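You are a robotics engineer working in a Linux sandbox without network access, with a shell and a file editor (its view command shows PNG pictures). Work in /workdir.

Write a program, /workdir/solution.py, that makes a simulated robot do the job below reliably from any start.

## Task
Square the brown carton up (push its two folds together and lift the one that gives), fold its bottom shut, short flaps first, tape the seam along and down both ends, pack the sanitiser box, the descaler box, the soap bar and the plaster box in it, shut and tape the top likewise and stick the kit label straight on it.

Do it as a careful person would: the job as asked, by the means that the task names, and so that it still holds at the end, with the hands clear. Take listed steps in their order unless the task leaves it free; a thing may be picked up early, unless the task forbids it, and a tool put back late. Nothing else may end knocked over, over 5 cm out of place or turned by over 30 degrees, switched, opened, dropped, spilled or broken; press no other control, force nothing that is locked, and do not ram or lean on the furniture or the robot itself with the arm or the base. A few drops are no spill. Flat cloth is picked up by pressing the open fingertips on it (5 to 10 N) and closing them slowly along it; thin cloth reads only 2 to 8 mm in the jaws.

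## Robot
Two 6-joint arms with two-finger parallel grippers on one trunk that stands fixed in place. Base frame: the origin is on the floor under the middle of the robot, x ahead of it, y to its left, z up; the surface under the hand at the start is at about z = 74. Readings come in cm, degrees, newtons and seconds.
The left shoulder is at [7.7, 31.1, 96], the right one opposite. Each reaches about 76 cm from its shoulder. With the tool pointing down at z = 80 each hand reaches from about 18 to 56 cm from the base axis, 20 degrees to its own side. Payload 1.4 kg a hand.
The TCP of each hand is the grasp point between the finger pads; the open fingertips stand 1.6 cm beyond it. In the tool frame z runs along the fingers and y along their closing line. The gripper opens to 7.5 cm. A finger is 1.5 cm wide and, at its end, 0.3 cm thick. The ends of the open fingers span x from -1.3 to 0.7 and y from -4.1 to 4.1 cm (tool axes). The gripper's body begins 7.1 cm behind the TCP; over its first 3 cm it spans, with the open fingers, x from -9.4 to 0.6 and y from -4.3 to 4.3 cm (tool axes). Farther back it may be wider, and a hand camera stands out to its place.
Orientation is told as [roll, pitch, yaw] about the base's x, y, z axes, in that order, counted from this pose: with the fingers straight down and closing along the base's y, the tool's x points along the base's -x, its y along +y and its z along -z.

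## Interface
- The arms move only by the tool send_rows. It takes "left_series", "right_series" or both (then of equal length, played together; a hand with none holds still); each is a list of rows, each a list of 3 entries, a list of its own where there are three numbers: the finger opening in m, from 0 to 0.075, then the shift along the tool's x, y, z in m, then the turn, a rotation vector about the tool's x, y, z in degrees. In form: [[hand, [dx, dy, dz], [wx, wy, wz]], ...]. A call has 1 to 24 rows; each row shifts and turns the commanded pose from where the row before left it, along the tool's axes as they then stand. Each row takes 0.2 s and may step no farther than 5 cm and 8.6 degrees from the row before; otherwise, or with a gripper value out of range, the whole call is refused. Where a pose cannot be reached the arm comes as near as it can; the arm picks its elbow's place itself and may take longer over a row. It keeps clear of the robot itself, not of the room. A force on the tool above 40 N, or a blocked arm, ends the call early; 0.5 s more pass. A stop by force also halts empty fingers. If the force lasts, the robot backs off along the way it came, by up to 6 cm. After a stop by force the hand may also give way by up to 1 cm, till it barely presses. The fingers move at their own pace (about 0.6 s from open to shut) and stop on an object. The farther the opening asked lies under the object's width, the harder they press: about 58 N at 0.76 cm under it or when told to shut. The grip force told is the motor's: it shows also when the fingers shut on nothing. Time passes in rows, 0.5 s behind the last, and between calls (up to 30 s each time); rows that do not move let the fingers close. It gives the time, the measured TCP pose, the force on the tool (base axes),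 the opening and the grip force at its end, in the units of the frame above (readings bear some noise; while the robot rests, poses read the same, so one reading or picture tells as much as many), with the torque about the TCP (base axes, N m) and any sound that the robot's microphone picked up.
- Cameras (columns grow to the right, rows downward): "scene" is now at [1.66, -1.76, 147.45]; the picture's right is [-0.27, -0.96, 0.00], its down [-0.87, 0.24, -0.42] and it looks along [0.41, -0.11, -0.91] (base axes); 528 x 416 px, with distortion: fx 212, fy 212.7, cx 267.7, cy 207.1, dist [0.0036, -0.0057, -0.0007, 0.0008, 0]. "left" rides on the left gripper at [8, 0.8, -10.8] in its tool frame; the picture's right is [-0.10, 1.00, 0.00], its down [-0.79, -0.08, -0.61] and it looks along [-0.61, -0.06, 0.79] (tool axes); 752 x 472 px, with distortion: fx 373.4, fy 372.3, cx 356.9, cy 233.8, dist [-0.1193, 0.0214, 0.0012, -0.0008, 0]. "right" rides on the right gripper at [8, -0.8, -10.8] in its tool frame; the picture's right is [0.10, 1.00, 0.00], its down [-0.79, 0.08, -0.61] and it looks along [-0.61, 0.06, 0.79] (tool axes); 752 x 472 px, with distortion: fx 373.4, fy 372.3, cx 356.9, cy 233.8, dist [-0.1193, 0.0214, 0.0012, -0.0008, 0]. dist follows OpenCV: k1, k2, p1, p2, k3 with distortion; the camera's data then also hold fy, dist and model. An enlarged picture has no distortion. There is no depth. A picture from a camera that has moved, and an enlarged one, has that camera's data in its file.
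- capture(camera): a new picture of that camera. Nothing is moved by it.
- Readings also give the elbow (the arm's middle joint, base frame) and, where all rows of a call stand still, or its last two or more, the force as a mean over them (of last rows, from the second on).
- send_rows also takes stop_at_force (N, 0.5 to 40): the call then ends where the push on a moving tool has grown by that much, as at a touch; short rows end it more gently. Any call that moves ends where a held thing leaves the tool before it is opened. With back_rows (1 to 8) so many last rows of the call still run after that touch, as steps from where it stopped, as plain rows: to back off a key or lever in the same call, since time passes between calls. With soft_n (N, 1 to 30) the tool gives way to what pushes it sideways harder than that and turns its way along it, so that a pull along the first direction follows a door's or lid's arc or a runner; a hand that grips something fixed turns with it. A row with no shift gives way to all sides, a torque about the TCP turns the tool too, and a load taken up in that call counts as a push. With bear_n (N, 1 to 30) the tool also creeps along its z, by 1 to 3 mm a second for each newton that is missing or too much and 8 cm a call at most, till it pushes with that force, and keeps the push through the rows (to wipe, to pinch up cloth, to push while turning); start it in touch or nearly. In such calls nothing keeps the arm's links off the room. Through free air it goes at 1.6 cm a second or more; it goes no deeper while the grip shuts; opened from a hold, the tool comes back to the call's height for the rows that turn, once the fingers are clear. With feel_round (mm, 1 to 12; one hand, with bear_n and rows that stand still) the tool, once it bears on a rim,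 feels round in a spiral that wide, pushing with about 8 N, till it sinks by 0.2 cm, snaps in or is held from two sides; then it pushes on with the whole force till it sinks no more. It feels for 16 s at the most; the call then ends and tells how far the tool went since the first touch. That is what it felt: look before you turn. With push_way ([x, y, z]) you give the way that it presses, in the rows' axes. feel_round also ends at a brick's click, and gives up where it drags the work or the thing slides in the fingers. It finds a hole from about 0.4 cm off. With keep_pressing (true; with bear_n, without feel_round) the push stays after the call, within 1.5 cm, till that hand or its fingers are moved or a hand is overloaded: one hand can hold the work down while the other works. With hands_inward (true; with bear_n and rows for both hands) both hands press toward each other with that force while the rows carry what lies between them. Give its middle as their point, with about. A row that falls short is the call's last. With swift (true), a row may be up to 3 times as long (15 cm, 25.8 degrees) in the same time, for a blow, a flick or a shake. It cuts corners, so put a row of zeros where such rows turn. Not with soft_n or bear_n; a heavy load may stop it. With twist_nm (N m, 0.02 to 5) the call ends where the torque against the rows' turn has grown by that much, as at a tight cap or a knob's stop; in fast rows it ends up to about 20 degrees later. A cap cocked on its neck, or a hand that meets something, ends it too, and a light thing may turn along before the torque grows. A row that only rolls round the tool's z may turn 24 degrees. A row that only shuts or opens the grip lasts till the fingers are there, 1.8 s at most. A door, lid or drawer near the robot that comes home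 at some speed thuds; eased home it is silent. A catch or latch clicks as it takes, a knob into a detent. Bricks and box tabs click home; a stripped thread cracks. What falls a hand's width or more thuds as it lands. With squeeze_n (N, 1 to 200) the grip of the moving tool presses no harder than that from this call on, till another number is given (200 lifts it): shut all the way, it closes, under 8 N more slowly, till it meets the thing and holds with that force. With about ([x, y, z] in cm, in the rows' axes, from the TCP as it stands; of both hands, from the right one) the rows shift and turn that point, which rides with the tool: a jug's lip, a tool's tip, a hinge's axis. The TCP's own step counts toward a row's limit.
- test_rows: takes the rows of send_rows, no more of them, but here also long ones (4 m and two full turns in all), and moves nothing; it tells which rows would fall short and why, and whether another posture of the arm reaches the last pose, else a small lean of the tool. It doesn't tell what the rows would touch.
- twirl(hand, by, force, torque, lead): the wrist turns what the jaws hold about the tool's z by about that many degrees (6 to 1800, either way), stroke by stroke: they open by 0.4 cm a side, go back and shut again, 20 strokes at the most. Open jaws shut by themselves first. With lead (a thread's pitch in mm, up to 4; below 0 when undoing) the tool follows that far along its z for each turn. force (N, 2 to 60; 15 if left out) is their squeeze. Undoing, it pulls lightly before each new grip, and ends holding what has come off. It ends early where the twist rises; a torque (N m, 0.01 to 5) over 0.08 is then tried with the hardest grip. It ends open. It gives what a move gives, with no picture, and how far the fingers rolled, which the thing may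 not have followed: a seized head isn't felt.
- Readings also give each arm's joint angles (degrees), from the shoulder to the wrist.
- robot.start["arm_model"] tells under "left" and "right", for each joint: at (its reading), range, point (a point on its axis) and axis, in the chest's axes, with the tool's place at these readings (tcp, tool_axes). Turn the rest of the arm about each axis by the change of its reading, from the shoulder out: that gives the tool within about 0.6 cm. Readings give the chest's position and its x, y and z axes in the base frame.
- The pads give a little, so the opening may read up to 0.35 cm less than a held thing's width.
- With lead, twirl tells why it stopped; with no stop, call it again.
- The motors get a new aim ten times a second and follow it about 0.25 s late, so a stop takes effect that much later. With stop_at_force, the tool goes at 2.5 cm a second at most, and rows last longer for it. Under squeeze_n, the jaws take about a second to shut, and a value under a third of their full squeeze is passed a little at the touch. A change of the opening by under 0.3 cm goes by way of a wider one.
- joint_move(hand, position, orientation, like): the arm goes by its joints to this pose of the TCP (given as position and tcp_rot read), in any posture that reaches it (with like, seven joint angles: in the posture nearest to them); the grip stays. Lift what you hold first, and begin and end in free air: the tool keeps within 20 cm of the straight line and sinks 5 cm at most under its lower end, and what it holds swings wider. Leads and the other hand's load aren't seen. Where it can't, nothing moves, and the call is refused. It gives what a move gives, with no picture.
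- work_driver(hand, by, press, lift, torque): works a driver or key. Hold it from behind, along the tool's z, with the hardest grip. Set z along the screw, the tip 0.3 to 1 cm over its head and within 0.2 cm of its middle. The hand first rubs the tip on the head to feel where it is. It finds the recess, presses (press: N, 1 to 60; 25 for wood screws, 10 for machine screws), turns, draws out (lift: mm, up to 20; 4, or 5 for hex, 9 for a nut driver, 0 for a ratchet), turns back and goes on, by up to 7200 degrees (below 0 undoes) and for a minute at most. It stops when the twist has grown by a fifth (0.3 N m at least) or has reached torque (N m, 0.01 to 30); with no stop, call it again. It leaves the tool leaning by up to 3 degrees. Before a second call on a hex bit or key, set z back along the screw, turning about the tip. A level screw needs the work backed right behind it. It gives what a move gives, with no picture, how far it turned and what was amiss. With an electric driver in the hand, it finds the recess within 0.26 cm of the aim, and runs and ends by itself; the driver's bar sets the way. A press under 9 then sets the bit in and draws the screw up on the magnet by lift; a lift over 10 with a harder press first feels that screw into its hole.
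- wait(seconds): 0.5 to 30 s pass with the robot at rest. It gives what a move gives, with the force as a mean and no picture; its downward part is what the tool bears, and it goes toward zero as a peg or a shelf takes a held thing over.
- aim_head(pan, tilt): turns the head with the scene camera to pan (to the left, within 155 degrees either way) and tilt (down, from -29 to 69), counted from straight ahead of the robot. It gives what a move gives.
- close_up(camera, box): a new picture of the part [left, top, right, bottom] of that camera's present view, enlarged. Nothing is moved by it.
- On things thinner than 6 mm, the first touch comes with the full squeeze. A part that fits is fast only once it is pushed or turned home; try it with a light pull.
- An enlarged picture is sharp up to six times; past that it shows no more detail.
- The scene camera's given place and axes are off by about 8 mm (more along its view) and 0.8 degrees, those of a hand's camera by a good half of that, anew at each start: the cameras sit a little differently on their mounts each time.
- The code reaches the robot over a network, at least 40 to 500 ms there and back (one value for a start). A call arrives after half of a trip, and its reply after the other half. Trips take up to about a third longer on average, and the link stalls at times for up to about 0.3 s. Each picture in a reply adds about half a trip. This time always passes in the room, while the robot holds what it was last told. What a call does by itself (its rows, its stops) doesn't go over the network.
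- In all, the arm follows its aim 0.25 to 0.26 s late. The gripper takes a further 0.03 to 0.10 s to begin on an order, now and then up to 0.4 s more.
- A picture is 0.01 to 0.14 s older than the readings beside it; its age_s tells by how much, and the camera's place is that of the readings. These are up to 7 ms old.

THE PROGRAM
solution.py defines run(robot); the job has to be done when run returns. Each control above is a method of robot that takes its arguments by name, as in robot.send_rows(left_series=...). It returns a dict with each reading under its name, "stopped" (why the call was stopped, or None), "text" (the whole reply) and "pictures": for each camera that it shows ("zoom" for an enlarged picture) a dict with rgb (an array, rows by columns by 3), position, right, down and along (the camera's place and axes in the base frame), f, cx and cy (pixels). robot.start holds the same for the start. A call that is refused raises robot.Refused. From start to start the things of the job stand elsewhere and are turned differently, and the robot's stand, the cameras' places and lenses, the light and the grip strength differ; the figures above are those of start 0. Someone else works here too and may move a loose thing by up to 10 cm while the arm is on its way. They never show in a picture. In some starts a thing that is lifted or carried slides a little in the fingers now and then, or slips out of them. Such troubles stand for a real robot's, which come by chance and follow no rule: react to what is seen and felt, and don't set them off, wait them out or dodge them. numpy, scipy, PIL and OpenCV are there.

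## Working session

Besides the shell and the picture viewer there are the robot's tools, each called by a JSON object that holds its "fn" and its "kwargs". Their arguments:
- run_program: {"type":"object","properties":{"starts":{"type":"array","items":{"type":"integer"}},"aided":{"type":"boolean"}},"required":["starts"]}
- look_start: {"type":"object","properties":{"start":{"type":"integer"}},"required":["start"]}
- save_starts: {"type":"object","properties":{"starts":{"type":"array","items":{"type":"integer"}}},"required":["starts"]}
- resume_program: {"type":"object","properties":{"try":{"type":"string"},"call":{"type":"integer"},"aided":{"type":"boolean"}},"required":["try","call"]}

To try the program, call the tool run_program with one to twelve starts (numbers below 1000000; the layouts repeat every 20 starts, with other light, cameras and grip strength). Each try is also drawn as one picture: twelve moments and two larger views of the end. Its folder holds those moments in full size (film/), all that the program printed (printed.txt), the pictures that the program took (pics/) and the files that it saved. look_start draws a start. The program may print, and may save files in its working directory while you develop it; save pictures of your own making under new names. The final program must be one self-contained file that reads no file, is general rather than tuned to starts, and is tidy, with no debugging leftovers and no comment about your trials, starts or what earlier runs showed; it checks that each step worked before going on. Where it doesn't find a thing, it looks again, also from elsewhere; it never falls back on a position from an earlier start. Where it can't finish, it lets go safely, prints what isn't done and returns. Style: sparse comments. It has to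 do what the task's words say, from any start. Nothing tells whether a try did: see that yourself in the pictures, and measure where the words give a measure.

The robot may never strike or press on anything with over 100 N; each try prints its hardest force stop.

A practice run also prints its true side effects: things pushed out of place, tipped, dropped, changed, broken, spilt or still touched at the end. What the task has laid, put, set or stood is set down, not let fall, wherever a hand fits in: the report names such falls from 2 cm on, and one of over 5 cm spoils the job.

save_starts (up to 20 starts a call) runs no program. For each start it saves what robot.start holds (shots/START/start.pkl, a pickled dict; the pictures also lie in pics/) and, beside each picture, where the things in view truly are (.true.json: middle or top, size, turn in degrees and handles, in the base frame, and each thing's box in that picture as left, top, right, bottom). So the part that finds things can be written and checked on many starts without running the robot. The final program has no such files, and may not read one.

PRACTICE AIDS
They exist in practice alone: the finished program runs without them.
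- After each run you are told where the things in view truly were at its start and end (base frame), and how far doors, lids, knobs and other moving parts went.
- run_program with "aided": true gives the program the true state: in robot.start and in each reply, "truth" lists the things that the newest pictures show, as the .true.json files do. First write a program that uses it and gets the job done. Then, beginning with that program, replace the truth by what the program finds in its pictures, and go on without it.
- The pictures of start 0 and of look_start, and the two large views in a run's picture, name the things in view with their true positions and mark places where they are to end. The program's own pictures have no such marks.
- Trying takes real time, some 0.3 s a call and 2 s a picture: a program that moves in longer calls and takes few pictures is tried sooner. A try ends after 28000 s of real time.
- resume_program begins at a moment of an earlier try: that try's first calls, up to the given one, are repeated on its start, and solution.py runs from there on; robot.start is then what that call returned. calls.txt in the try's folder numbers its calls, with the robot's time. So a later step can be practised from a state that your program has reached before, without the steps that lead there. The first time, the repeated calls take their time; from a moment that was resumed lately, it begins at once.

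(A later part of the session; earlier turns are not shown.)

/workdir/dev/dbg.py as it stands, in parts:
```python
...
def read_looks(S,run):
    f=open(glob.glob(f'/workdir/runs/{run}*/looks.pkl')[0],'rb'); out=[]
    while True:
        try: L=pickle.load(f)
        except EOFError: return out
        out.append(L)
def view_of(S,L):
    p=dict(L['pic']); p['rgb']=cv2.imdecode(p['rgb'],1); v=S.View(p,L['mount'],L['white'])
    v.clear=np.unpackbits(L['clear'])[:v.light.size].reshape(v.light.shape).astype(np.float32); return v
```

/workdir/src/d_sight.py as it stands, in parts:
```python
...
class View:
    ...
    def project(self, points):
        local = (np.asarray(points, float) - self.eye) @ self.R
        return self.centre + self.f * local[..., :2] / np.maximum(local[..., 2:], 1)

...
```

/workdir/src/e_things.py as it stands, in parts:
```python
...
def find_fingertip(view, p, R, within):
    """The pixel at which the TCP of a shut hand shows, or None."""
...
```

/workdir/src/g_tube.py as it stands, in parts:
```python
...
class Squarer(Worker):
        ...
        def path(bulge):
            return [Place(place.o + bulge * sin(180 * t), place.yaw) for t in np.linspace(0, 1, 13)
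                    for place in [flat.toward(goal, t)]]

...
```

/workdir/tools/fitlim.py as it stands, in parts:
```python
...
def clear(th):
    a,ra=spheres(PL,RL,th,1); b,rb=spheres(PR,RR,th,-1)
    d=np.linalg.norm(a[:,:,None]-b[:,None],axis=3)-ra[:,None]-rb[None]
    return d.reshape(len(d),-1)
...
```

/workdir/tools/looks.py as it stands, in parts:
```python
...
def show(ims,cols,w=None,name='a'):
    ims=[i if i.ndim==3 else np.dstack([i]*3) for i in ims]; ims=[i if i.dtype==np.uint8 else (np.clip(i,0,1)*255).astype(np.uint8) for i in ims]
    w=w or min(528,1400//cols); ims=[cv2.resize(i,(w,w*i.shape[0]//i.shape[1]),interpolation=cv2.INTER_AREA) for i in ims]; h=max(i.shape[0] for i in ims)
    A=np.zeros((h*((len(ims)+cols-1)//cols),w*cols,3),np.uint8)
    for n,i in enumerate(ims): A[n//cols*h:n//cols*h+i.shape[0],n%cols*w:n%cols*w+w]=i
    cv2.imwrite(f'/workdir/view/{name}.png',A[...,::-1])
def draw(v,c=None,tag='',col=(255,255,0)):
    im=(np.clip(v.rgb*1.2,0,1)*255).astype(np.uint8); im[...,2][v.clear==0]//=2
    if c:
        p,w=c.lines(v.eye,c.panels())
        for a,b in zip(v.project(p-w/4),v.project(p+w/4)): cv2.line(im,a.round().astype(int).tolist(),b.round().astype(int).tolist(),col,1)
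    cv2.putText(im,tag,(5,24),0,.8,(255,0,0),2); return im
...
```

{"fn": "run_program", "kwargs": {"starts": [0,4,6,7,8,10,13,16,17,18], "aided": true}}

```text
start 0: the program ran to its end; ended at 42 s after 28 calls; force stops 0; side effects: none; picture: runs/099_start0/film.png
truly, at the start (base frame, cm): brown carton middle [42.5, -13.9, 74.2], turned -89.0 degrees; sanitiser box middle [44.4, 17.3, 76.6], turned -95.0 degrees; brown carton inside top [38.1, -14.0, 81.3], turned -89.0 degrees; descaler box middle [43.9, 5.3, 76.3], turned -90.0 degrees; soap bar middle [36.0, 17.7, 76.1], turned -95.0 degrees; plaster box middle [35.5, 5.7, 76.2], turned -90.0 degrees; kit label middle [56.8, 11.8, 81.5], turned -113.0 degrees; brown carton left bottom flap middle [34.2, -11.1, 74.8], turned to 0.0 degrees (shut 90.0, open 0.0); brown carton front bottom flap middle [33.9, -14.1, 74.2], turned to 0.0 degrees (shut 90.0, open 0.0); brown carton left wall middle [42.5, -10.9, 74.8], turned to 2.0 degrees (shut 90.0, open 0.0); brown carton back bottom flap middle [34.2, -28.1, 75.1], turned to 0.0 degrees (shut 90.0, open 0.0); brown carton back wall middle [42.8, -27.9, 75.1], turned to 178.0 degrees (shut 90.0, open 0.0); brown carton left top flap middle [50.7, -10.8, 74.8], turned to 0.0 degrees (shut 90.0, open 0.0); brown carton front top flap middle [51.2, -13.8, 74.2], turned to 0.0 degrees (shut 90.0, open 0.0); brown carton back top flap middle [51.4, -27.8, 75.1], turned to 0.0 degrees (shut 90.0, open 0.0); stores board middle [40.0, 11.5, 74.4], turned -93.0 degrees
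truly, at the end (base frame, cm): brown carton middle [42.5, -13.9, 74.2], turned -89.0 degrees; sanitiser box middle [44.4, 17.3, 76.6], turned -95.0 degrees; brown carton inside top [38.1, -14.0, 81.3], turned -89.0 degrees; descaler box middle [43.9, 5.3, 76.3], turned -90.0 degrees; soap bar middle [36.0, 17.7, 76.1], turned -95.0 degrees; plaster box middle [35.5, 5.7, 76.2], turned -90.0 degrees; kit label middle [56.8, 11.8, 81.5], turned -113.0 degrees; brown carton right bottom flap middle [34.6, -31.1, 74.4], turned to -0.0 degrees (shut 90.0, open 0.0); brown carton back bottom flap middle [34.2, -28.1, 75.1], turned to 0.0 degrees (shut 90.0, open 0.0); brown carton right wall middle [42.8, -31.0, 74.4], turned to 2.0 degrees (shut 90.0, open 0.0); red tape gun middle [46.8, -57.0, 76.9], turned -20.0 degrees; brown carton back wall middle [42.8, -27.9, 75.1], turned to 178.0 degrees (shut 90.0, open 0.0); brown carton back top flap middle [51.4, -27.8, 75.1], turned to 0.0 degrees (shut 90.0, open 0.0); brown carton front bottom flap middle [33.9, -14.1, 74.2], turned to 0.0 degrees (shut 90.0, open 0.0)
truly, parts that move: brown carton left bottom flap turns from 90 (shut) to 0 (open) degrees: 0 at the start, 0 to 0 on the way, 0 at the end; brown carton front bottom flap turns from 90 (shut) to 0 (open) degrees: 0 at the start, 0 to 0 on the way, 0 at the end; brown carton left wall turns from 90 (shut) to 0 (open) degrees: 2 at the start, 2 to 2 on the way, 2 at the end; brown carton back bottom flap turns from 90 (shut) to 0 (open) degrees: 0 at the start, 0 to 0 on the way, 0 at the end; brown carton back wall turns from 90 (shut) to 0 (open) degrees: 178 at the start, 178 to 178 on the way, 178 at the end; brown carton left top flap turns from 90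 (shut) to 0 (open) degrees: 0 at the start, 0 to 0 on the way, 0 at the end; brown carton front top flap turns from 90 (shut) to 0 (open) degrees: 0 at the start, 0 to 0 on the way, 0 at the end; brown carton back top flap turns from 90 (shut) to 0 (open) degrees: 0 at the start, 0 to 0 on the way, 0 at the end

start 4: the program ran to its end; ended at 49 s after 31 calls; force stops 0; side effects: none; picture: runs/099_start4/film.png
truly, at the start (base frame, cm): brown carton middle [51.8, -18.5, 74.2], turned -78.0 degrees; sanitiser box middle [48.2, 16.5, 76.6], turned -89.0 degrees; brown carton inside top [47.4, -19.4, 81.3], turned -78.0 degrees; descaler box middle [49.0, 4.5, 76.3], turned -84.0 degrees; soap bar middle [39.9, 15.9, 76.1], turned -89.0 degrees; plaster box middle [40.6, 4.0, 76.2], turned -84.0 degrees; kit label middle [60.7, 14.7, 81.5], turned -104.0 degrees; brown carton left bottom flap middle [43.1, -17.2, 74.8], turned to 0.0 degrees (shut 90.0, open 0.0); brown carton front bottom flap middle [43.3, -20.2, 74.2], turned to 0.0 degrees (shut 90.0, open 0.0); brown carton left wall middle [51.2, -15.6, 74.8], turned to 2.0 degrees (shut 90.0, open 0.0); brown carton back bottom flap middle [46.1, -33.9, 75.1], turned to 0.0 degrees (shut 90.0, open 0.0); brown carton back wall middle [54.6, -32.2, 75.1], turned to 178.0 degrees (shut 90.0, open 0.0); brown carton left top flap middle [59.2, -13.9, 74.8], turned to 0.0 degrees (shut 90.0, open 0.0); brown carton front top flap middle [60.2, -16.8, 74.2], turned to 0.0 degrees (shut 90.0, open 0.0); brown carton back top flap middle [63.0, -30.5, 75.1], turned to 0.0 degrees (shut 90.0, open 0.0); stores board middle [44.4, 10.2, 74.4], turned -86.0 degrees
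truly, at the end (base frame, cm): brown carton middle [51.8, -18.5, 74.2], turned -78.0 degrees; sanitiser box middle [48.2, 16.5, 76.6], turned -89.0 degrees; brown carton inside top [47.4, -19.4, 81.3], turned -78.0 degrees; descaler box middle [49.0, 4.5, 76.3], turned -84.0 degrees; soap bar middle [39.9, 15.9, 76.1], turned -89.0 degrees; plaster box middle [40.6, 4.0, 76.2], turned -84.0 degrees; kit label middle [60.7, 14.7, 81.5], turned -104.0 degrees; brown carton back bottom flap middle [46.1, -33.9, 75.1], turned to 0.0 degrees (shut 90.0, open 0.0); brown carton right bottom flap middle [47.1, -36.8, 74.4], turned to -0.0 degrees (shut 90.0, open 0.0); red tape gun middle [51.0, -56.9, 76.9], turned -19.0 degrees; brown carton back wall middle [54.6, -32.2, 75.1], turned to 178.0 degrees (shut 90.0, open 0.0); brown carton front bottom flap middle [43.3, -20.2, 74.2], turned to 0.0 degrees (shut 90.0, open 0.0); brown carton left bottom flap middle [43.1, -17.2, 74.8], turned to 0.0 degrees (shut 90.0, open 0.0)
truly, parts that move: brown carton left bottom flap turns from 90 (shut) to 0 (open) degrees: 0 at the start, 0 to 0 on the way, 0 at the end; brown carton front bottom flap turns from 90 (shut) to 0 (open) degrees: 0 at the start, 0 to 0 on the way, 0 at the end; brown carton left wall turns from 90 (shut) to 0 (open) degrees: 2 at the start, 2 to 2 on the way, 2 at the end; brown carton back bottom flap turns from 90 (shut) to 0 (open) degrees: 0 at the start, 0 to 0 on the way, 0 at the end; brown carton back wall turns from 90 (shut) to 0 (open) degrees: 178 at the start, 178 to 178 on the way, 178 at the end; brown carton left top flap turns from 90 (shut) to 0 (open) degrees: 0 at the start, 0 to 0 on the way, 0 at the end; brown carton front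 top flap turns from 90 (shut) to 0 (open) degrees: 0 at the start, 0 to 0 on the way, 0 at the end; brown carton back top flap turns from 90 (shut) to 0 (open) degrees: 0 at the start, 0 to 0 on the way, 0 at the end

start 6: the program ran to its end; ended at 85 s after 47 calls; force stops 0; side effects: none; picture: runs/099_start6/film.png
truly, at the start (base frame, cm): brown carton middle [40.2, -8.7, 74.2], turned -70.0 degrees; sanitiser box middle [37.6, 23.8, 76.6], turned -93.0 degrees; brown carton inside top [36.0, -10.3, 81.3], turned -70.0 degrees; descaler box middle [37.5, 11.8, 76.3], turned -88.0 degrees; soap bar middle [29.2, 23.8, 76.1], turned -93.0 degrees; plaster box middle [29.1, 11.8, 76.2], turned -88.0 degrees; kit label middle [54.9, 15.2, 81.5], turned -120.0 degrees; brown carton left bottom flap middle [31.4, -8.7, 74.8], turned to 0.0 degrees (shut 90.0, open 0.0); brown carton front bottom flap middle [32.1, -11.7, 74.2], turned to 0.0 degrees (shut 90.0, open 0.0); stores board middle [33.3, 17.8, 74.4], turned -91.0 degrees; brown carton left wall middle [39.2, -5.9, 74.8], turned to 2.0 degrees (shut 90.0, open 0.0); brown carton back bottom flap middle [36.9, -24.8, 75.1], turned to 0.0 degrees (shut 90.0, open 0.0); brown carton back wall middle [45.0, -21.9, 75.1], turned to 178.0 degrees (shut 90.0, open 0.0); brown carton left top flap middle [46.9, -3.1, 74.8], turned to 0.0 degrees (shut 90.0, open 0.0); brown carton front top flap middle [48.3, -5.8, 74.2], turned to 0.0 degrees (shut 90.0, open 0.0); label feeder middle [58.2, 13.3, 77.7], turned -120.0 degrees
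truly, at the end (base frame, cm): brown carton middle [40.2, -8.7, 74.2], turned -70.0 degrees; sanitiser box middle [37.6, 23.8, 76.6], turned -93.0 degrees; brown carton inside top [36.0, -10.3, 81.3], turned -70.0 degrees; descaler box middle [37.5, 11.8, 76.3], turned -88.0 degrees; soap bar middle [29.2, 23.8, 76.1], turned -93.0 degrees; plaster box middle [29.1, 11.8, 76.2], turned -88.0 degrees; kit label middle [54.9, 15.2, 81.5], turned -120.0 degrees; red tape gun middle [46.9, -51.7, 76.9], turned -4.0 degrees; brown carton back bottom flap middle [36.9, -24.8, 75.1], turned to 0.0 degrees (shut 90.0, open 0.0); stores board middle [33.3, 17.8, 74.4], turned -91.0 degrees; brown carton back wall middle [45.0, -21.9, 75.1], turned to 178.0 degrees (shut 90.0, open 0.0); brown carton front bottom flap middle [32.1, -11.7, 74.2], turned to 0.0 degrees (shut 90.0, open 0.0)
truly, parts that move: brown carton left bottom flap turns from 90 (shut) to 0 (open) degrees: 0 at the start, 0 to 0 on the way, 0 at the end; brown carton front bottom flap turns from 90 (shut) to 0 (open) degrees: 0 at the start, 0 to 0 on the way, 0 at the end; brown carton left wall turns from 90 (shut) to 0 (open) degrees: 2 at the start, 2 to 2 on the way, 2 at the end; brown carton back bottom flap turns from 90 (shut) to 0 (open) degrees: 0 at the start, 0 to 0 on the way, 0 at the end; brown carton back wall turns from 90 (shut) to 0 (open) degrees: 178 at the start, 178 to 178 on the way, 178 at the end; brown carton left top flap turns from 90 (shut) to 0 (open) degrees: 0 at the start, 0 to 0 on the way, 0 at the end; brown carton front top flap turns from 90 (shut) to 0 (open) degrees: 0 at the start, 0 to 0 on the way, 0 at the end; brown carton back top flap turns from 90 (shut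) to 0 (open) degrees: 0 at the start, 0 to 0 on the way, 0 at the end

start 7: the program ran to its end; ended at 34 s after 28 calls; force stops 0; side effects: none; picture: runs/099_start7/film.png
truly, at the start (base frame, cm): sanitiser box middle [35.2, 12.0, 76.6], turned -92.0 degrees; brown carton inside top [35.4, -21.4, 81.3], turned -108.0 degrees; descaler box middle [35.2, 0.0, 76.3], turned -88.0 degrees; soap bar middle [26.8, 12.0, 76.1], turned -92.0 degrees; plaster box middle [26.8, 0.0, 76.2], turned -88.0 degrees; kit label middle [48.2, 5.0, 81.5], turned -90.0 degrees; brown carton back bottom flap middle [27.0, -33.4, 75.1], turned to 0.0 degrees (shut 90.0, open 0.0); brown carton front bottom flap middle [31.4, -20.1, 74.2], turned to 0.0 degrees (shut 90.0, open 0.0); brown carton left bottom flap middle [32.8, -17.4, 74.8], turned to 0.0 degrees (shut 90.0, open 0.0); brown carton back wall middle [35.2, -36.1, 75.1], turned to 178.0 degrees (shut 90.0, open 0.0); brown carton left wall middle [40.6, -19.9, 74.8], turned to 2.0 degrees (shut 90.0, open 0.0); brown carton back top flap middle [43.4, -38.8, 75.1], turned to 0.0 degrees (shut 90.0, open 0.0); brown carton front top flap middle [47.8, -25.5, 74.2], turned to 0.0 degrees (shut 90.0, open 0.0); brown carton left top flap middle [48.4, -22.5, 74.8], turned to 0.0 degrees (shut 90.0, open 0.0); folded teal t-shirt middle [53.4, 62.8, 76.9], turned -89.0 degrees; folded teal t-shirt middle [54.1, 63.1, 74.9], turned -91.0 degrees
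truly, at the end (base frame, cm): sanitiser box middle [35.2, 12.0, 76.6], turned -92.0 degrees; brown carton inside top [35.4, -21.4, 81.3], turned -108.0 degrees; descaler box middle [35.2, 0.0, 76.3], turned -88.0 degrees; soap bar middle [26.8, 12.0, 76.1], turned -92.0 degrees; plaster box middle [26.8, 0.0, 76.2], turned -88.0 degrees; kit label middle [48.2, 5.0, 81.5], turned -90.0 degrees; brown carton back bottom flap middle [27.0, -33.4, 75.1], turned to 0.0 degrees (shut 90.0, open 0.0); brown carton back wall middle [35.2, -36.1, 75.1], turned to 178.0 degrees (shut 90.0, open 0.0); red tape gun middle [39.0, -57.5, 76.9], turned 0.0 degrees; brown carton back top flap middle [43.4, -38.8, 75.1], turned to 0.0 degrees (shut 90.0, open 0.0); brown carton front bottom flap middle [31.4, -20.1, 74.2], turned to 0.0 degrees (shut 90.0, open 0.0); folded teal t-shirt middle [53.4, 62.8, 76.9], turned -89.0 degrees; brown carton left bottom flap middle [32.8, -17.4, 74.8], turned to 0.0 degrees (shut 90.0, open 0.0); brown carton left wall middle [40.6, -19.9, 74.8], turned to 2.0 degrees (shut 90.0, open 0.0); brown carton front top flap middle [47.8, -25.5, 74.2], turned to 0.0 degrees (shut 90.0, open 0.0); folded teal t-shirt middle [54.1, 63.1, 74.9], turned -91.0 degrees
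truly, parts that move: brown carton back bottom flap turns from 90 (shut) to 0 (open) degrees: 0 at the start, 0 to 0 on the way, 0 at the end; brown carton front bottom flap turns from 90 (shut) to 0 (open) degrees: 0 at the start, 0 to 0 on the way, 0 at the end; brown carton left bottom flap turns from 90 (shut) to 0 (open) degrees: 0 at the start, 0 to 0 on the way, 0 at the end; brown carton back wall turns from 90 (shut) to 0 (open) degrees: 178 at the start, 178 to 178 on the way, 178 at the end; brown carton left wall turns from 90 (shut) to 0 (open) degrees: 2 at the start, 2 to 2 on the way, 2 at the end; brown carton back top flap turns from 90 (shut) to 0 (open) degrees: 0 at the start, 0 to 0 on the way, 0 at the end; brown carton front top flap turns from 90 (shut) to 0 (open) degrees: 0 at the start, 0 to 0 on the way, 0 at the end; brown carton left top flap turns from 90 (shut) to 0 (open) degrees: 0 at the start, 0 to 0 on the way, 0 at the end

start 8: the program ran to its end; ended at 37 s after 28 calls; force stops 0; side effects: none; picture: runs/099_start8/film.png
truly, at the start (base frame, cm): brown carton middle [42.1, -5.4, 74.2], turned -86.0 degrees; sanitiser box middle [29.5, 15.9, 76.6], turned 74.0 degrees; brown carton inside top [37.6, -5.7, 81.3], turned -86.0 degrees; descaler box middle [32.4, 27.5, 76.3], turned 78.0 degrees; soap bar middle [37.7, 13.9, 76.1], turned 74.0 degrees; plaster box middle [40.6, 25.5, 76.2], turned 78.0 degrees; kit label middle [51.8, 15.1, 81.5], turned -97.0 degrees; stores board middle [35.0, 20.7, 74.4], turned 76.0 degrees; brown carton front bottom flap middle [33.4, -5.9, 74.2], turned to 0.0 degrees (shut 90.0, open 0.0); brown carton left bottom flap middle [33.6, -2.9, 74.8],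 turned to 0.0 degrees (shut 90.0, open 0.0); brown carton back bottom flap middle [34.3, -19.9, 75.1], turned to 0.0 degrees (shut 90.0, open 0.0); brown carton left wall middle [41.9, -2.4, 74.8], turned to 2.0 degrees (shut 90.0, open 0.0); brown carton back wall middle [42.9, -19.3, 75.1], turned to 178.0 degrees (shut 90.0, open 0.0); brown carton left top flap middle [50.1, -1.9, 74.8], turned to 0.0 degrees (shut 90.0, open 0.0); brown carton front top flap middle [50.7, -4.8, 74.2], turned to 0.0 degrees (shut 90.0, open 0.0); brown carton back top flap middle [51.6, -18.8, 75.1], turned to 0.0 degrees (shut 90.0, open 0.0)
truly, at the end (base frame, cm): brown carton middle [42.1, -5.4, 74.2], turned -86.0 degrees; sanitiser box middle [29.5, 15.9, 76.6], turned 74.0 degrees; brown carton inside top [37.6, -5.7, 81.3], turned -86.0 degrees; descaler box middle [32.4, 27.5, 76.3], turned 78.0 degrees; soap bar middle [37.7, 13.9, 76.1], turned 74.0 degrees; plaster box middle [40.6, 25.5, 76.2], turned 78.0 degrees; kit label middle [51.8, 15.1, 81.5], turned -97.0 degrees; red tape gun middle [44.0, -49.5, 76.9], turned -17.0 degrees; brown carton right bottom flap middle [34.9, -22.9, 74.4], turned to -0.0 degrees (shut 90.0, open 0.0); brown carton back bottom flap middle [34.3, -19.9, 75.1], turned to 0.0 degrees (shut 90.0, open 0.0); stores board middle [35.0, 20.7, 74.4], turned 76.0 degrees; brown carton right wall middle [43.1, -22.4, 74.4], turned to 2.0 degrees (shut 90.0, open 0.0); brown carton back wall middle [42.9, -19.3, 75.1], turned to 178.0 degrees (shut 90.0, open 0.0)
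truly, parts that move: brown carton front bottom flap turns from 90 (shut) to 0 (open) degrees: 0 at the start, 0 to 0 on the way, 0 at the end; brown carton left bottom flap turns from 90 (shut) to 0 (open) degrees: 0 at the start, 0 to 0 on the way, 0 at the end; brown carton back bottom flap turns from 90 (shut) to 0 (open) degrees: 0 at the start, 0 to 0 on the way, 0 at the end; brown carton left wall turns from 90 (shut) to 0 (open) degrees: 2 at the start, 2 to 2 on the way, 2 at the end; brown carton back wall turns from 90 (shut) to 0 (open) degrees: 178 at the start, 178 to 178 on the way, 178 at the end; brown carton left top flap turns from 90 (shut) to 0 (open) degrees: 0 at the start, 0 to 0 on the way, 0 at the end; brown carton front top flap turns from 90 (shut) to 0 (open) degrees: 0 at the start, 0 to 0 on the way, 0 at the end; brown carton back top flap turns from 90 (shut) to 0 (open) degrees: 0 at the start, 0 to 0 on the way, 0 at the end

start 10: the program ran to its end; ended at 37 s after 28 calls; force stops 0; side effects: none; picture: runs/099_start10/film.png
truly, at the start (base frame, cm): brown carton middle [40.0, -10.5, 74.2], turned -67.0 degrees; sanitiser box middle [41.8, 32.2, 76.6], turned -92.0 degrees; brown carton inside top [35.9, -12.2, 81.3], turned -67.0 degrees; descaler box middle [41.9, 20.2, 76.3], turned -87.0 degrees; soap bar middle [33.4, 32.2, 76.1], turned -92.0 degrees; plaster box middle [33.5, 20.2, 76.2], turned -87.0 degrees; kit label middle [53.1, 12.1, 81.5], turned -69.0 degrees; stores board middle [37.7, 26.2, 74.4], turned -89.0 degrees; brown carton left bottom flap middle [31.3, -10.9, 74.8], turned to 0.0 degrees (shut 90.0, open 0.0); label feeder middle [56.6, 13.4, 77.7], turned -69.0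 degrees; brown carton front bottom flap middle [32.1, -13.9, 74.2], turned to 0.0 degrees (shut 90.0, open 0.0); brown carton left wall middle [38.8, -7.7, 74.8], turned to 2.0 degrees (shut 90.0, open 0.0); brown carton left top flap middle [46.4, -4.5, 74.8], turned to 0.0 degrees (shut 90.0, open 0.0); brown carton front top flap middle [48.0, -7.1, 74.2], turned to 0.0 degrees (shut 90.0, open 0.0); brown carton back bottom flap middle [37.6, -26.7, 75.1], turned to 0.0 degrees (shut 90.0, open 0.0); brown carton back wall middle [45.5, -23.3, 75.1], turned to 178.0 degrees (shut 90.0, open 0.0)
truly, at the end (base frame, cm): brown carton middle [40.0, -10.5, 74.2], turned -67.0 degrees; sanitiser box middle [41.8, 32.2, 76.6], turned -92.0 degrees; brown carton inside top [35.9, -12.2, 81.3], turned -67.0 degrees; descaler box middle [41.9, 20.2, 76.3], turned -87.0 degrees; soap bar middle [33.4, 32.2, 76.1], turned -92.0 degrees; plaster box middle [33.5, 20.2, 76.2], turned -87.0 degrees; kit label middle [53.1, 12.1, 81.5], turned -69.0 degrees; red tape gun middle [46.0, -46.3, 76.9], turned 1.0 degrees; brown carton right bottom flap middle [39.1, -29.4, 74.4], turned to -0.0 degrees (shut 90.0, open 0.0); brown carton back bottom flap middle [37.6, -26.7, 75.1], turned to 0.0 degrees (shut 90.0, open 0.0); stores board middle [37.7, 26.2, 74.4], turned -89.0 degrees; brown carton back wall middle [45.5, -23.3, 75.1], turned to 178.0 degrees (shut 90.0, open 0.0); brown carton front bottom flap middle [32.1, -13.9, 74.2], turned to 0.0 degrees (shut 90.0, open 0.0)
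truly, parts that move: brown carton left bottom flap turns from 90 (shut) to 0 (open) degrees: 0 at the start, 0 to 0 on the way, 0 at the end; brown carton front bottom flap turns from 90 (shut) to 0 (open) degrees: 0 at the start, 0 to 0 on the way, 0 at the end; brown carton left wall turns from 90 (shut) to 0 (open) degrees: 2 at the start, 2 to 2 on the way, 2 at the end; brown carton left top flap turns from 90 (shut) to 0 (open) degrees: 0 at the start, 0 to 0 on the way, 0 at the end; brown carton front top flap turns from 90 (shut) to 0 (open) degrees: 0 at the start, 0 to 0 on the way, 0 at the end; brown carton back bottom flap turns from 90 (shut) to 0 (open) degrees: 0 at the start, 0 to 0 on the way, 0 at the end; brown carton back wall turns from 90 (shut) to 0 (open) degrees: 178 at the start, 178 to 178 on the way, 178 at the end; brown carton back top flap turns from 90 (shut) to 0 (open) degrees: 0 at the start, 0 to 0 on the way, 0 at the end

start 13: the program ran to its end; ended at 53 s after 31 calls; force stops 0; side effects: none; picture: runs/099_start13/film.png
truly, at the start (base frame, cm): brown carton middle [43.5, -18.3, 74.2], turned -96.0 degrees; sanitiser box middle [34.5, 0.6, 76.6], turned 92.0 degrees; brown carton inside top [39.1, -17.8, 81.3], turned -96.0 degrees; descaler box middle [33.6, 12.6, 76.3], turned 97.0 degrees; soap bar middle [42.9, 1.2, 76.1], turned 92.0 degrees; plaster box middle [42.0, 13.2, 76.2], turned 97.0 degrees; kit label middle [57.6, 8.3, 81.5], turned -109.0 degrees; stores board middle [38.3, 6.9, 74.4], turned 94.0 degrees; brown carton left bottom flap middle [35.6, -14.4, 74.8], turned to 0.0 degrees (shut 90.0, open 0.0); brown carton front bottom flap middle [34.9, -17.4, 74.2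], turned to 0.0 degrees (shut 90.0, open 0.0); brown carton back bottom flap middle [33.5, -31.3, 75.1], turned to 0.0 degrees (shut 90.0, open 0.0); brown carton left wall middle [43.8, -15.3, 74.8], turned to 2.0 degrees (shut 90.0, open 0.0); brown carton back wall middle [42.1, -32.2, 75.1], turned to 178.0 degrees (shut 90.0, open 0.0); label feeder middle [61.2, 7.0, 77.7], turned -109.0 degrees; brown carton left top flap middle [52.0, -16.1, 74.8], turned to 0.0 degrees (shut 90.0, open 0.0); brown carton front top flap middle [52.1, -19.1, 74.2], turned to 0.0 degrees (shut 90.0, open 0.0)
truly, at the end (base frame, cm): brown carton middle [43.5, -18.3, 74.2], turned -96.0 degrees; sanitiser box middle [34.5, 0.6, 76.6], turned 92.0 degrees; brown carton inside top [39.1, -17.8, 81.3], turned -96.0 degrees; descaler box middle [33.6, 12.6, 76.3], turned 97.0 degrees; soap bar middle [42.9, 1.2, 76.1], turned 92.0 degrees; plaster box middle [42.0, 13.2, 76.2], turned 97.0 degrees; kit label middle [57.6, 8.3, 81.5], turned -109.0 degrees; brown carton right bottom flap middle [33.6, -34.3, 74.4], turned to -0.0 degrees (shut 90.0, open 0.0); brown carton back bottom flap middle [33.5, -31.3, 75.1], turned to 0.0 degrees (shut 90.0, open 0.0); brown carton back wall middle [42.1, -32.2, 75.1], turned to 178.0 degrees (shut 90.0, open 0.0); red tape gun middle [46.3, -57.6, 76.9], turned -6.0 degrees; brown carton back top flap middle [50.7, -33.1, 75.1], turned to 0.0 degrees (shut 90.0, open 0.0); brown carton front bottom flap middle [34.9, -17.4, 74.2], turned to 0.0 degrees (shut 90.0, open 0.0); brown carton left bottom flap middle [35.6, -14.4, 74.8], turned to 0.0 degrees (shut 90.0, open 0.0); folded teal t-shirt middle [58.4, 62.8, 76.9], turned -89.0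 degrees
truly, parts that move: brown carton left bottom flap turns from 90 (shut) to 0 (open) degrees: 0 at the start, 0 to 0 on the way, 0 at the end; brown carton front bottom flap turns from 90 (shut) to 0 (open) degrees: 0 at the start, 0 to 0 on the way, 0 at the end; brown carton back bottom flap turns from 90 (shut) to 0 (open) degrees: 0 at the start, 0 to 0 on the way, 0 at the end; brown carton left wall turns from 90 (shut) to 0 (open) degrees: 2 at the start, 2 to 2 on the way, 2 at the end; brown carton back wall turns from 90 (shut) to 0 (open) degrees: 178 at the start, 178 to 178 on the way, 178 at the end; brown carton left top flap turns from 90 (shut) to 0 (open) degrees: 0 at the start, 0 to 0 on the way, 0 at the end; brown carton front top flap turns from 90 (shut) to 0 (open) degrees: 0 at the start, 0 to 0 on the way, 0 at the end; brown carton back top flap turns from 90 (shut) to 0 (open) degrees: 0 at the start, 0 to 0 on the way, 0 at the end

start 16: the program ran to its end; ended at 40 s after 25 calls; force stops 0; side effects: none; picture: runs/099_start16/film.png
truly, at the start (base frame, cm): brown carton middle [36.1, -17.6, 74.2], turned -95.0 degrees; sanitiser box middle [29.9, 3.3, 76.6], turned 106.0 degrees; brown carton inside top [31.7, -17.2, 81.3], turned -95.0 degrees; descaler box middle [26.1, 14.7, 76.3], turned 111.0 degrees; soap bar middle [37.9, 5.9, 76.1], turned 106.0 degrees; plaster box middle [34.1, 17.3, 76.2], turned 111.0 degrees; kit label middle [48.3, 1.5, 81.5], turned -95.0 degrees; brown carton back wall middle [35.0, -31.5, 75.1], turned to 178.0 degrees (shut 90.0, open 0.0); brown carton back bottom flap middle [26.4, -30.8, 75.1], turned to 0.0 degrees (shut 90.0, open 0.0); brown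 carton front bottom flap middle [27.5, -16.9, 74.2], turned to 0.0 degrees (shut 90.0, open 0.0); brown carton left wall middle [36.4, -14.6, 74.8], turned to 2.0 degrees (shut 90.0, open 0.0); brown carton left bottom flap middle [28.2, -13.9, 74.8], turned to 0.0 degrees (shut 90.0, open 0.0); brown carton back top flap middle [43.6, -32.3, 75.1], turned to 0.0 degrees (shut 90.0, open 0.0); brown carton front top flap middle [44.7, -18.3, 74.2], turned to 0.0 degrees (shut 90.0, open 0.0); brown carton left top flap middle [44.6, -15.3, 74.8], turned to 0.0 degrees (shut 90.0, open 0.0); label feeder middle [52.1, 1.1, 77.7], turned -95.0 degrees
truly, at the end (base frame, cm): brown carton middle [36.1, -17.6, 74.2], turned -95.0 degrees; sanitiser box middle [29.9, 3.3, 76.6], turned 106.0 degrees; brown carton inside top [31.7, -17.2, 81.3], turned -95.0 degrees; descaler box middle [26.1, 14.7, 76.3], turned 111.0 degrees; soap bar middle [37.9, 5.9, 76.1], turned 106.0 degrees; plaster box middle [34.1, 17.3, 76.2], turned 111.0 degrees; kit label middle [48.3, 1.5, 81.5], turned -95.0 degrees; brown carton back bottom flap middle [26.4, -30.8, 75.1], turned to 0.0 degrees (shut 90.0, open 0.0); red tape gun middle [39.6, -57.4, 76.9], turned 23.0 degrees; brown carton back wall middle [35.0, -31.5, 75.1], turned to 178.0 degrees (shut 90.0, open 0.0); brown carton back top flap middle [43.6, -32.3, 75.1], turned to 0.0 degrees (shut 90.0, open 0.0); folded teal t-shirt middle [53.4, 62.8, 76.9], turned -89.0 degrees; brown carton front bottom flap middle [27.5, -16.9, 74.2], turned to 0.0 degrees (shut 90.0, open 0.0); folded teal t-shirt middle [54.1, 63.1, 74.9], turned -91.0 degrees; brown carton left bottom flap middle [28.2, -13.9, 74.8], turned to 0.0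 degrees (shut 90.0, open 0.0); brown carton left wall middle [36.4, -14.6, 74.8], turned to 2.0 degrees (shut 90.0, open 0.0)
truly, parts that move: brown carton back wall turns from 90 (shut) to 0 (open) degrees: 178 at the start, 178 to 178 on the way, 178 at the end; brown carton back bottom flap turns from 90 (shut) to 0 (open) degrees: 0 at the start, 0 to 0 on the way, 0 at the end; brown carton front bottom flap turns from 90 (shut) to 0 (open) degrees: 0 at the start, 0 to 0 on the way, 0 at the end; brown carton left wall turns from 90 (shut) to 0 (open) degrees: 2 at the start, 2 to 2 on the way, 2 at the end; brown carton left bottom flap turns from 90 (shut) to 0 (open) degrees: 0 at the start, 0 to 0 on the way, 0 at the end; brown carton back top flap turns from 90 (shut) to 0 (open) degrees: 0 at the start, 0 to 0 on the way, 0 at the end; brown carton front top flap turns from 90 (shut) to 0 (open) degrees: 0 at the start, 0 to 0 on the way, 0 at the end; brown carton left top flap turns from 90 (shut) to 0 (open) degrees: 0 at the start, 0 to 0 on the way, 0 at the end

start 17: the program ran to its end; ended at 96 s after 47 calls; force stops 0; side effects: none; picture: runs/099_start17/film.png
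truly, at the start (base frame, cm): brown carton middle [34.5, -16.4, 74.2], turned -71.0 degrees; sanitiser box middle [33.0, 17.6, 76.6], turned -1.0 degrees; brown carton inside top [30.3, -17.9, 81.3], turned -71.0 degrees; descaler box middle [45.0, 18.0, 76.3], turned 4.0 degrees; soap bar middle [33.3, 9.2, 76.1], turned -1.0 degrees; plaster box middle [45.3, 9.6, 76.2], turned 4.0 degrees; kit label middle [56.4, -0.6, 81.5], turned -98.0 degrees; brown carton left wall middle [33.5, -13.6, 74.8], turned to 2.0 degrees (shut 90.0, open 0.0); brown carton left bottom flap middle [25.7, -16.2, 74.8], turned to 0.0 degrees (shut 90.0, open 0.0); brown carton front bottom flap middle [26.3, -19.2, 74.2], turned to 0.0 degrees (shut 90.0, open 0.0); brown carton back wall middle [39.0, -29.7, 75.1], turned to 178.0 degrees (shut 90.0, open 0.0); brown carton left top flap middle [41.4, -10.9, 74.8], turned to 0.0 degrees (shut 90.0, open 0.0); brown carton front top flap middle [42.7, -13.7, 74.2], turned to 0.0 degrees (shut 90.0, open 0.0); brown carton back bottom flap middle [30.8, -32.5, 75.1], turned to 0.0 degrees (shut 90.0, open 0.0); brown carton back top flap middle [47.2, -26.9, 75.1], turned to 0.0 degrees (shut 90.0, open 0.0); label feeder middle [60.1, -1.1, 77.7], turned -98.0 degrees
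truly, at the end (base frame, cm): brown carton middle [34.5, -16.4, 74.2], turned -71.0 degrees; sanitiser box middle [33.0, 17.6, 76.6], turned -1.0 degrees; brown carton inside top [30.3, -17.9, 81.3], turned -71.0 degrees; descaler box middle [45.0, 18.0, 76.3], turned 4.0 degrees; soap bar middle [33.3, 9.2, 76.1], turned -1.0 degrees; plaster box middle [45.3, 9.6, 76.2], turned 4.0 degrees; kit label middle [56.4, -0.6, 81.5], turned -98.0 degrees; brown carton back bottom flap middle [30.8, -32.5, 75.1], turned to 0.0 degrees (shut 90.0, open 0.0); brown carton back wall middle [39.0, -29.7, 75.1], turned to 178.0 degrees (shut 90.0, open 0.0); brown carton front bottom flap middle [26.3, -19.2, 74.2], turned to 0.0 degrees (shut 90.0, open 0.0); brown carton back top flap middle [47.2, -26.9, 75.1], turned to 0.0 degrees (shut 90.0, open 0.0); red tape gun middle [45.4, -66.2, 76.9], turned 9.0 degrees; brown carton left bottom flap middle [25.7, -16.2, 74.8], turned to 0.0 degrees (shut 90.0, open 0.0); folded teal t-shirt middle [58.4, 57.8, 76.9], turned -89.0 degrees; brown carton left wall middle [33.5, -13.6, 74.8], turned to 2.0 degrees (shut 90.0, open 0.0); folded teal t-shirt middle [59.1, 58.1, 74.9], turned -91.0 degrees
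truly, parts that move: brown carton left wall turns from 90 (shut) to 0 (open) degrees: 2 at the start, 2 to 2 on the way, 2 at the end; brown carton left bottom flap turns from 90 (shut) to 0 (open) degrees: 0 at the start, 0 to 0 on the way, 0 at the end; brown carton front bottom flap turns from 90 (shut) to 0 (open) degrees: 0 at the start, 0 to 0 on the way, 0 at the end; brown carton back wall turns from 90 (shut) to 0 (open) degrees: 178 at the start, 178 to 178 on the way, 178 at the end; brown carton left top flap turns from 90 (shut) to 0 (open) degrees: 0 at the start, 0 to 0 on the way, 0 at the end; brown carton front top flap turns from 90 (shut) to 0 (open) degrees: 0 at the start, 0 to 0 on the way, 0 at the end; brown carton back bottom flap turns from 90 (shut) to 0 (open) degrees: 0 at the start, 0 to 0 on the way, 0 at the end; brown carton back top flap turns from 90 (shut) to 0 (open) degrees: 0 at the start, 0 to 0 on the way, 0 at the end

start 18: the program ran to its end; ended at 42 s after 31 calls; force stops 0; side effects: none; picture: runs/099_start18/film.png
truly, at the start (base frame, cm): brown carton middle [42.7, -13.6, 74.2], turned -125.0 degrees; sanitiser box middle [30.2, 18.0, 76.6], turned 115.0 degrees; brown carton inside top [39.1, -11.1, 81.3], turned -125.0 degrees; descaler box middle [24.7, 28.6, 76.3], turned 120.0 degrees; soap bar middle [37.7, 21.8, 76.1], turned 115.0 degrees; plaster box middle [32.1, 32.5, 76.2], turned 120.0 degrees; kit label middle [48.4, 12.0, 81.5], turned -86.0 degrees; stores board middle [31.2, 25.2, 74.4], turned 118.0 degrees; label feeder middle [52.2, 12.3, 77.7], turned -86.0 degrees; brown carton back bottom flap middle [27.6, -20.1, 75.1], turned to 0.0 degrees (shut 90.0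, open 0.0); brown carton front bottom flap middle [35.6, -8.7, 74.2], turned to 0.0 degrees (shut 90.0, open 0.0); brown carton left bottom flap middle [37.7, -6.4, 74.8], turned to 0.0 degrees (shut 90.0, open 0.0); brown carton right bottom flap middle [26.2, -22.8, 74.4], turned to -0.0 degrees (shut 90.0, open 0.0); brown carton back wall middle [34.6, -25.1, 75.1], turned to 178.0 degrees (shut 90.0, open 0.0); brown carton left wall middle [44.4, -11.2, 74.8], turned to 2.0 degrees (shut 90.0, open 0.0); brown carton back top flap middle [41.7, -30.0, 75.1], turned to 0.0 degrees (shut 90.0, open 0.0)
truly, at the end (base frame, cm): brown carton middle [42.7, -13.6, 74.2], turned -125.0 degrees; sanitiser box middle [30.2, 18.0, 76.6], turned 115.0 degrees; brown carton inside top [39.1, -11.1, 81.3], turned -125.0 degrees; descaler box middle [24.7, 28.6, 76.3], turned 120.0 degrees; soap bar middle [37.7, 21.8, 76.1], turned 115.0 degrees; plaster box middle [32.1, 32.5, 76.2], turned 120.0 degrees; kit label middle [48.4, 12.0, 81.5], turned -86.0 degrees; red tape gun middle [38.3, -51.5, 76.9], turned -9.0 degrees; brown carton right top flap middle [39.6, -32.3, 74.4], turned to -0.0 degrees (shut 90.0, open 0.0); brown carton right wall middle [32.9, -27.6, 74.4], turned to 2.0 degrees (shut 90.0, open 0.0); brown carton back top flap middle [41.7, -30.0, 75.1], turned to 0.0 degrees (shut 90.0, open 0.0); brown carton back wall middle [34.6, -25.1, 75.1], turned to 178.0 degrees (shut 90.0, open 0.0); stores board middle [31.2, 25.2, 74.4], turned 118.0 degrees; brown carton right bottom flap middle [26.2, -22.8, 74.4], turned to -0.0 degrees (shut 90.0, open 0.0); brown carton back bottom flap middle [27.6, -20.1, 75.1], turned to 0.0 degrees (shut 90.0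, open 0.0); folded teal t-shirt middle [53.3, 67.8, 76.9], turned -89.0 degrees
truly, parts that move: brown carton back bottom flap turns from 90 (shut) to 0 (open) degrees: 0 at the start, 0 to 0 on the way, 0 at the end; brown carton front bottom flap turns from 90 (shut) to 0 (open) degrees: 0 at the start, 0 to 0 on the way, 0 at the end; brown carton left bottom flap turns from 90 (shut) to 0 (open) degrees: 0 at the start, 0 to 0 on the way, 0 at the end; brown carton right bottom flap turns from 90 (shut) to 0 (open) degrees: -0 at the start, -0 to -0 on the way, -0 at the end; brown carton back wall turns from 90 (shut) to 0 (open) degrees: 178 at the start, 178 to 178 on the way, 178 at the end; brown carton left wall turns from 90 (shut) to 0 (open) degrees: 2 at the start, 2 to 2 on the way, 2 at the end; brown carton back top flap turns from 90 (shut) to 0 (open) degrees: 0 at the start, 0 to 0 on the way, 0 at the end; brown carton front top flap turns from 90 (shut) to 0 (open) degrees: 0 at the start, 0 to 0 on the way, 0 at the end
```

```bash
cd /workdir; awk '{printf "%s ",$2}' /tmp/mon.txt; echo; for d in runs/099*; do echo "$(basename $d) $(grep -v '^== 0' $d/log.txt | sed 's/.*err//;s/  */ /g;s/\[ /[/g;s/ \]/]/g;s/\[None.*//' | tr '\n' ' ')"; done
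```

```text
099_start0  [0.1 0.3 -0.1] 1.2 2.0   [0.5 -0.3] 1  [-0.3 -0.1] 1  [-0.3 -0.2] 1  [-0. -0.2] 1  [-0.2 -0.3] 1  [-0. -0.3] 1 == end call 28 t 42 
099_start10  [0. -0.1 -0.1] 0.2 2.0   [-0.5 -0.1] -1  [-0.1 -0.3] 0  [-0.1 -0.5] 0  [-0.1 -0.4] 0  [0. -0.4] 0  [-0. -0.3] 0 == end call 28 t 37 
099_start13  [0.4 -0.3 -0.] 0.7 2.0 [0, 0, None, 0]  [-0.4 -0.8] 1  [-0.4 -0.1] 0  [-0.2 -0.2] 0  [-0.3 -0.1] 0  [-0.3 -0.2] 0  [-0.3 -0.1] 0 == end call 31 t 53 
099_start16  [-0.2 0.1 -0.] 1.1 2.0 [0, 0, None, 0]  [0.3 0.2] 1  [0.1 0.3] 1  [0.2 0.2] 0  [0. 0.2] 1  [0.2 0.3] 1  [0.1 0.2] 1 == end call 25 t 40 
099_start17  [-0.1 0.6 -0.] 0.8 2.0 [0, 0, None, 0]  [-2. 2.4] 5  [0.1 0.4] 1  [0. -0.1] 1  [-0.1 0.1] 1  [0.2 -0.] 0  [0.1 0.2] 1 == end call 47 t 96 
099_start18  [2.8 1.3 -0.2] 1.3 2.0   [0.2 -4.9] 2  [0.1 -0.4] 2  [-0.6 -0.2] 1  [-1. 0.1] 1  [-0.2 -0.1] 1  [-0.8 0.3] 1 == end call 31 t 42 
099_start4  [1.2 0.4 -0.] 2.0 2.0 [0, 0, None, 0]  [1.5 -3.] 3  [0.1 0.1] 2  [-0.2 -0.] 2  [0.2 -0.4] 2  [-0.3 -0.3] 1  [0. -0.7] 2 == end call 31 t 49 
099_start6  [-0.5 0.1 -0.1] -0.1 2.0   [-0.7 0.7] 0  [45.9 36.5] 58  [0.2 0.4] 0  [0.2 0.4] 0  [0.3 0.4] 0  [0.2 0.3] 0 == end call 47 t 85 
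099_start7  [-0.3 -0.1 -0.] 0.6 2.0 [0, 0, None, 0]  [-0.4 0.8] 0  [-0.1 0.1] 0  [0. 0.1] 1  [-0. 0.1] 0  [0. 0.1] 1  [0. 0.1] 0 == end call 28 t 34 
099_start8  [-0.1 -0. -0.1] 0.4 2.0   [-0.3 -0.2] 1  [0. 0.1] 1  [-0. 0.1] 1  [-0.1 0.2] 0  [0.1 0.2] 0  [0. 0.2] 0 == end call 28 t 37 
```

```bash
cd /workdir; awk '{printf "%s ",$2}' /tmp/mon.txt; echo
cat > tools/t3.py <<'EOF'
import sys; sys.path.insert(0,'/workdir/tools'); from looks import *
ims=[]
for k in sys.argv[1:]:
    Ls=[L for L in dbg.read_looks(S,f'099_start{k}/') if L['by']=='calibrate']
    for i,L in enumerate(Ls[:6]):
        v=dbg.view_of(S,L); v.clear[:]=1; p,R,_=L['hands'][HANDS[i%2]]; q=find_fingertip(v,p,R,3.5); im=draw(v,None,f'{k}:{i}')
        hull=lambda d,c:cv2.polylines(im,[cv2.convexHull((v.project(p+FINGERTIP@R.T)+d).astype(np.int32))],True,c,3)
        hull(0,(0,255,255))
        if q is not None: hull(q-v.project(p),(255,255,0))
        ims.append(im)
show(ims,6,220)
EOF
sed -i "s#glob.glob(f'/workdir/runs/{run}\*/looks.pkl')#glob.glob(f'/workdir/runs/{run}'+('' if run.endswith('/') else '*/')+'looks.pkl')#" dev/dbg.py; python tools/t3.py 4 18 13
```

```text
(no output)
```

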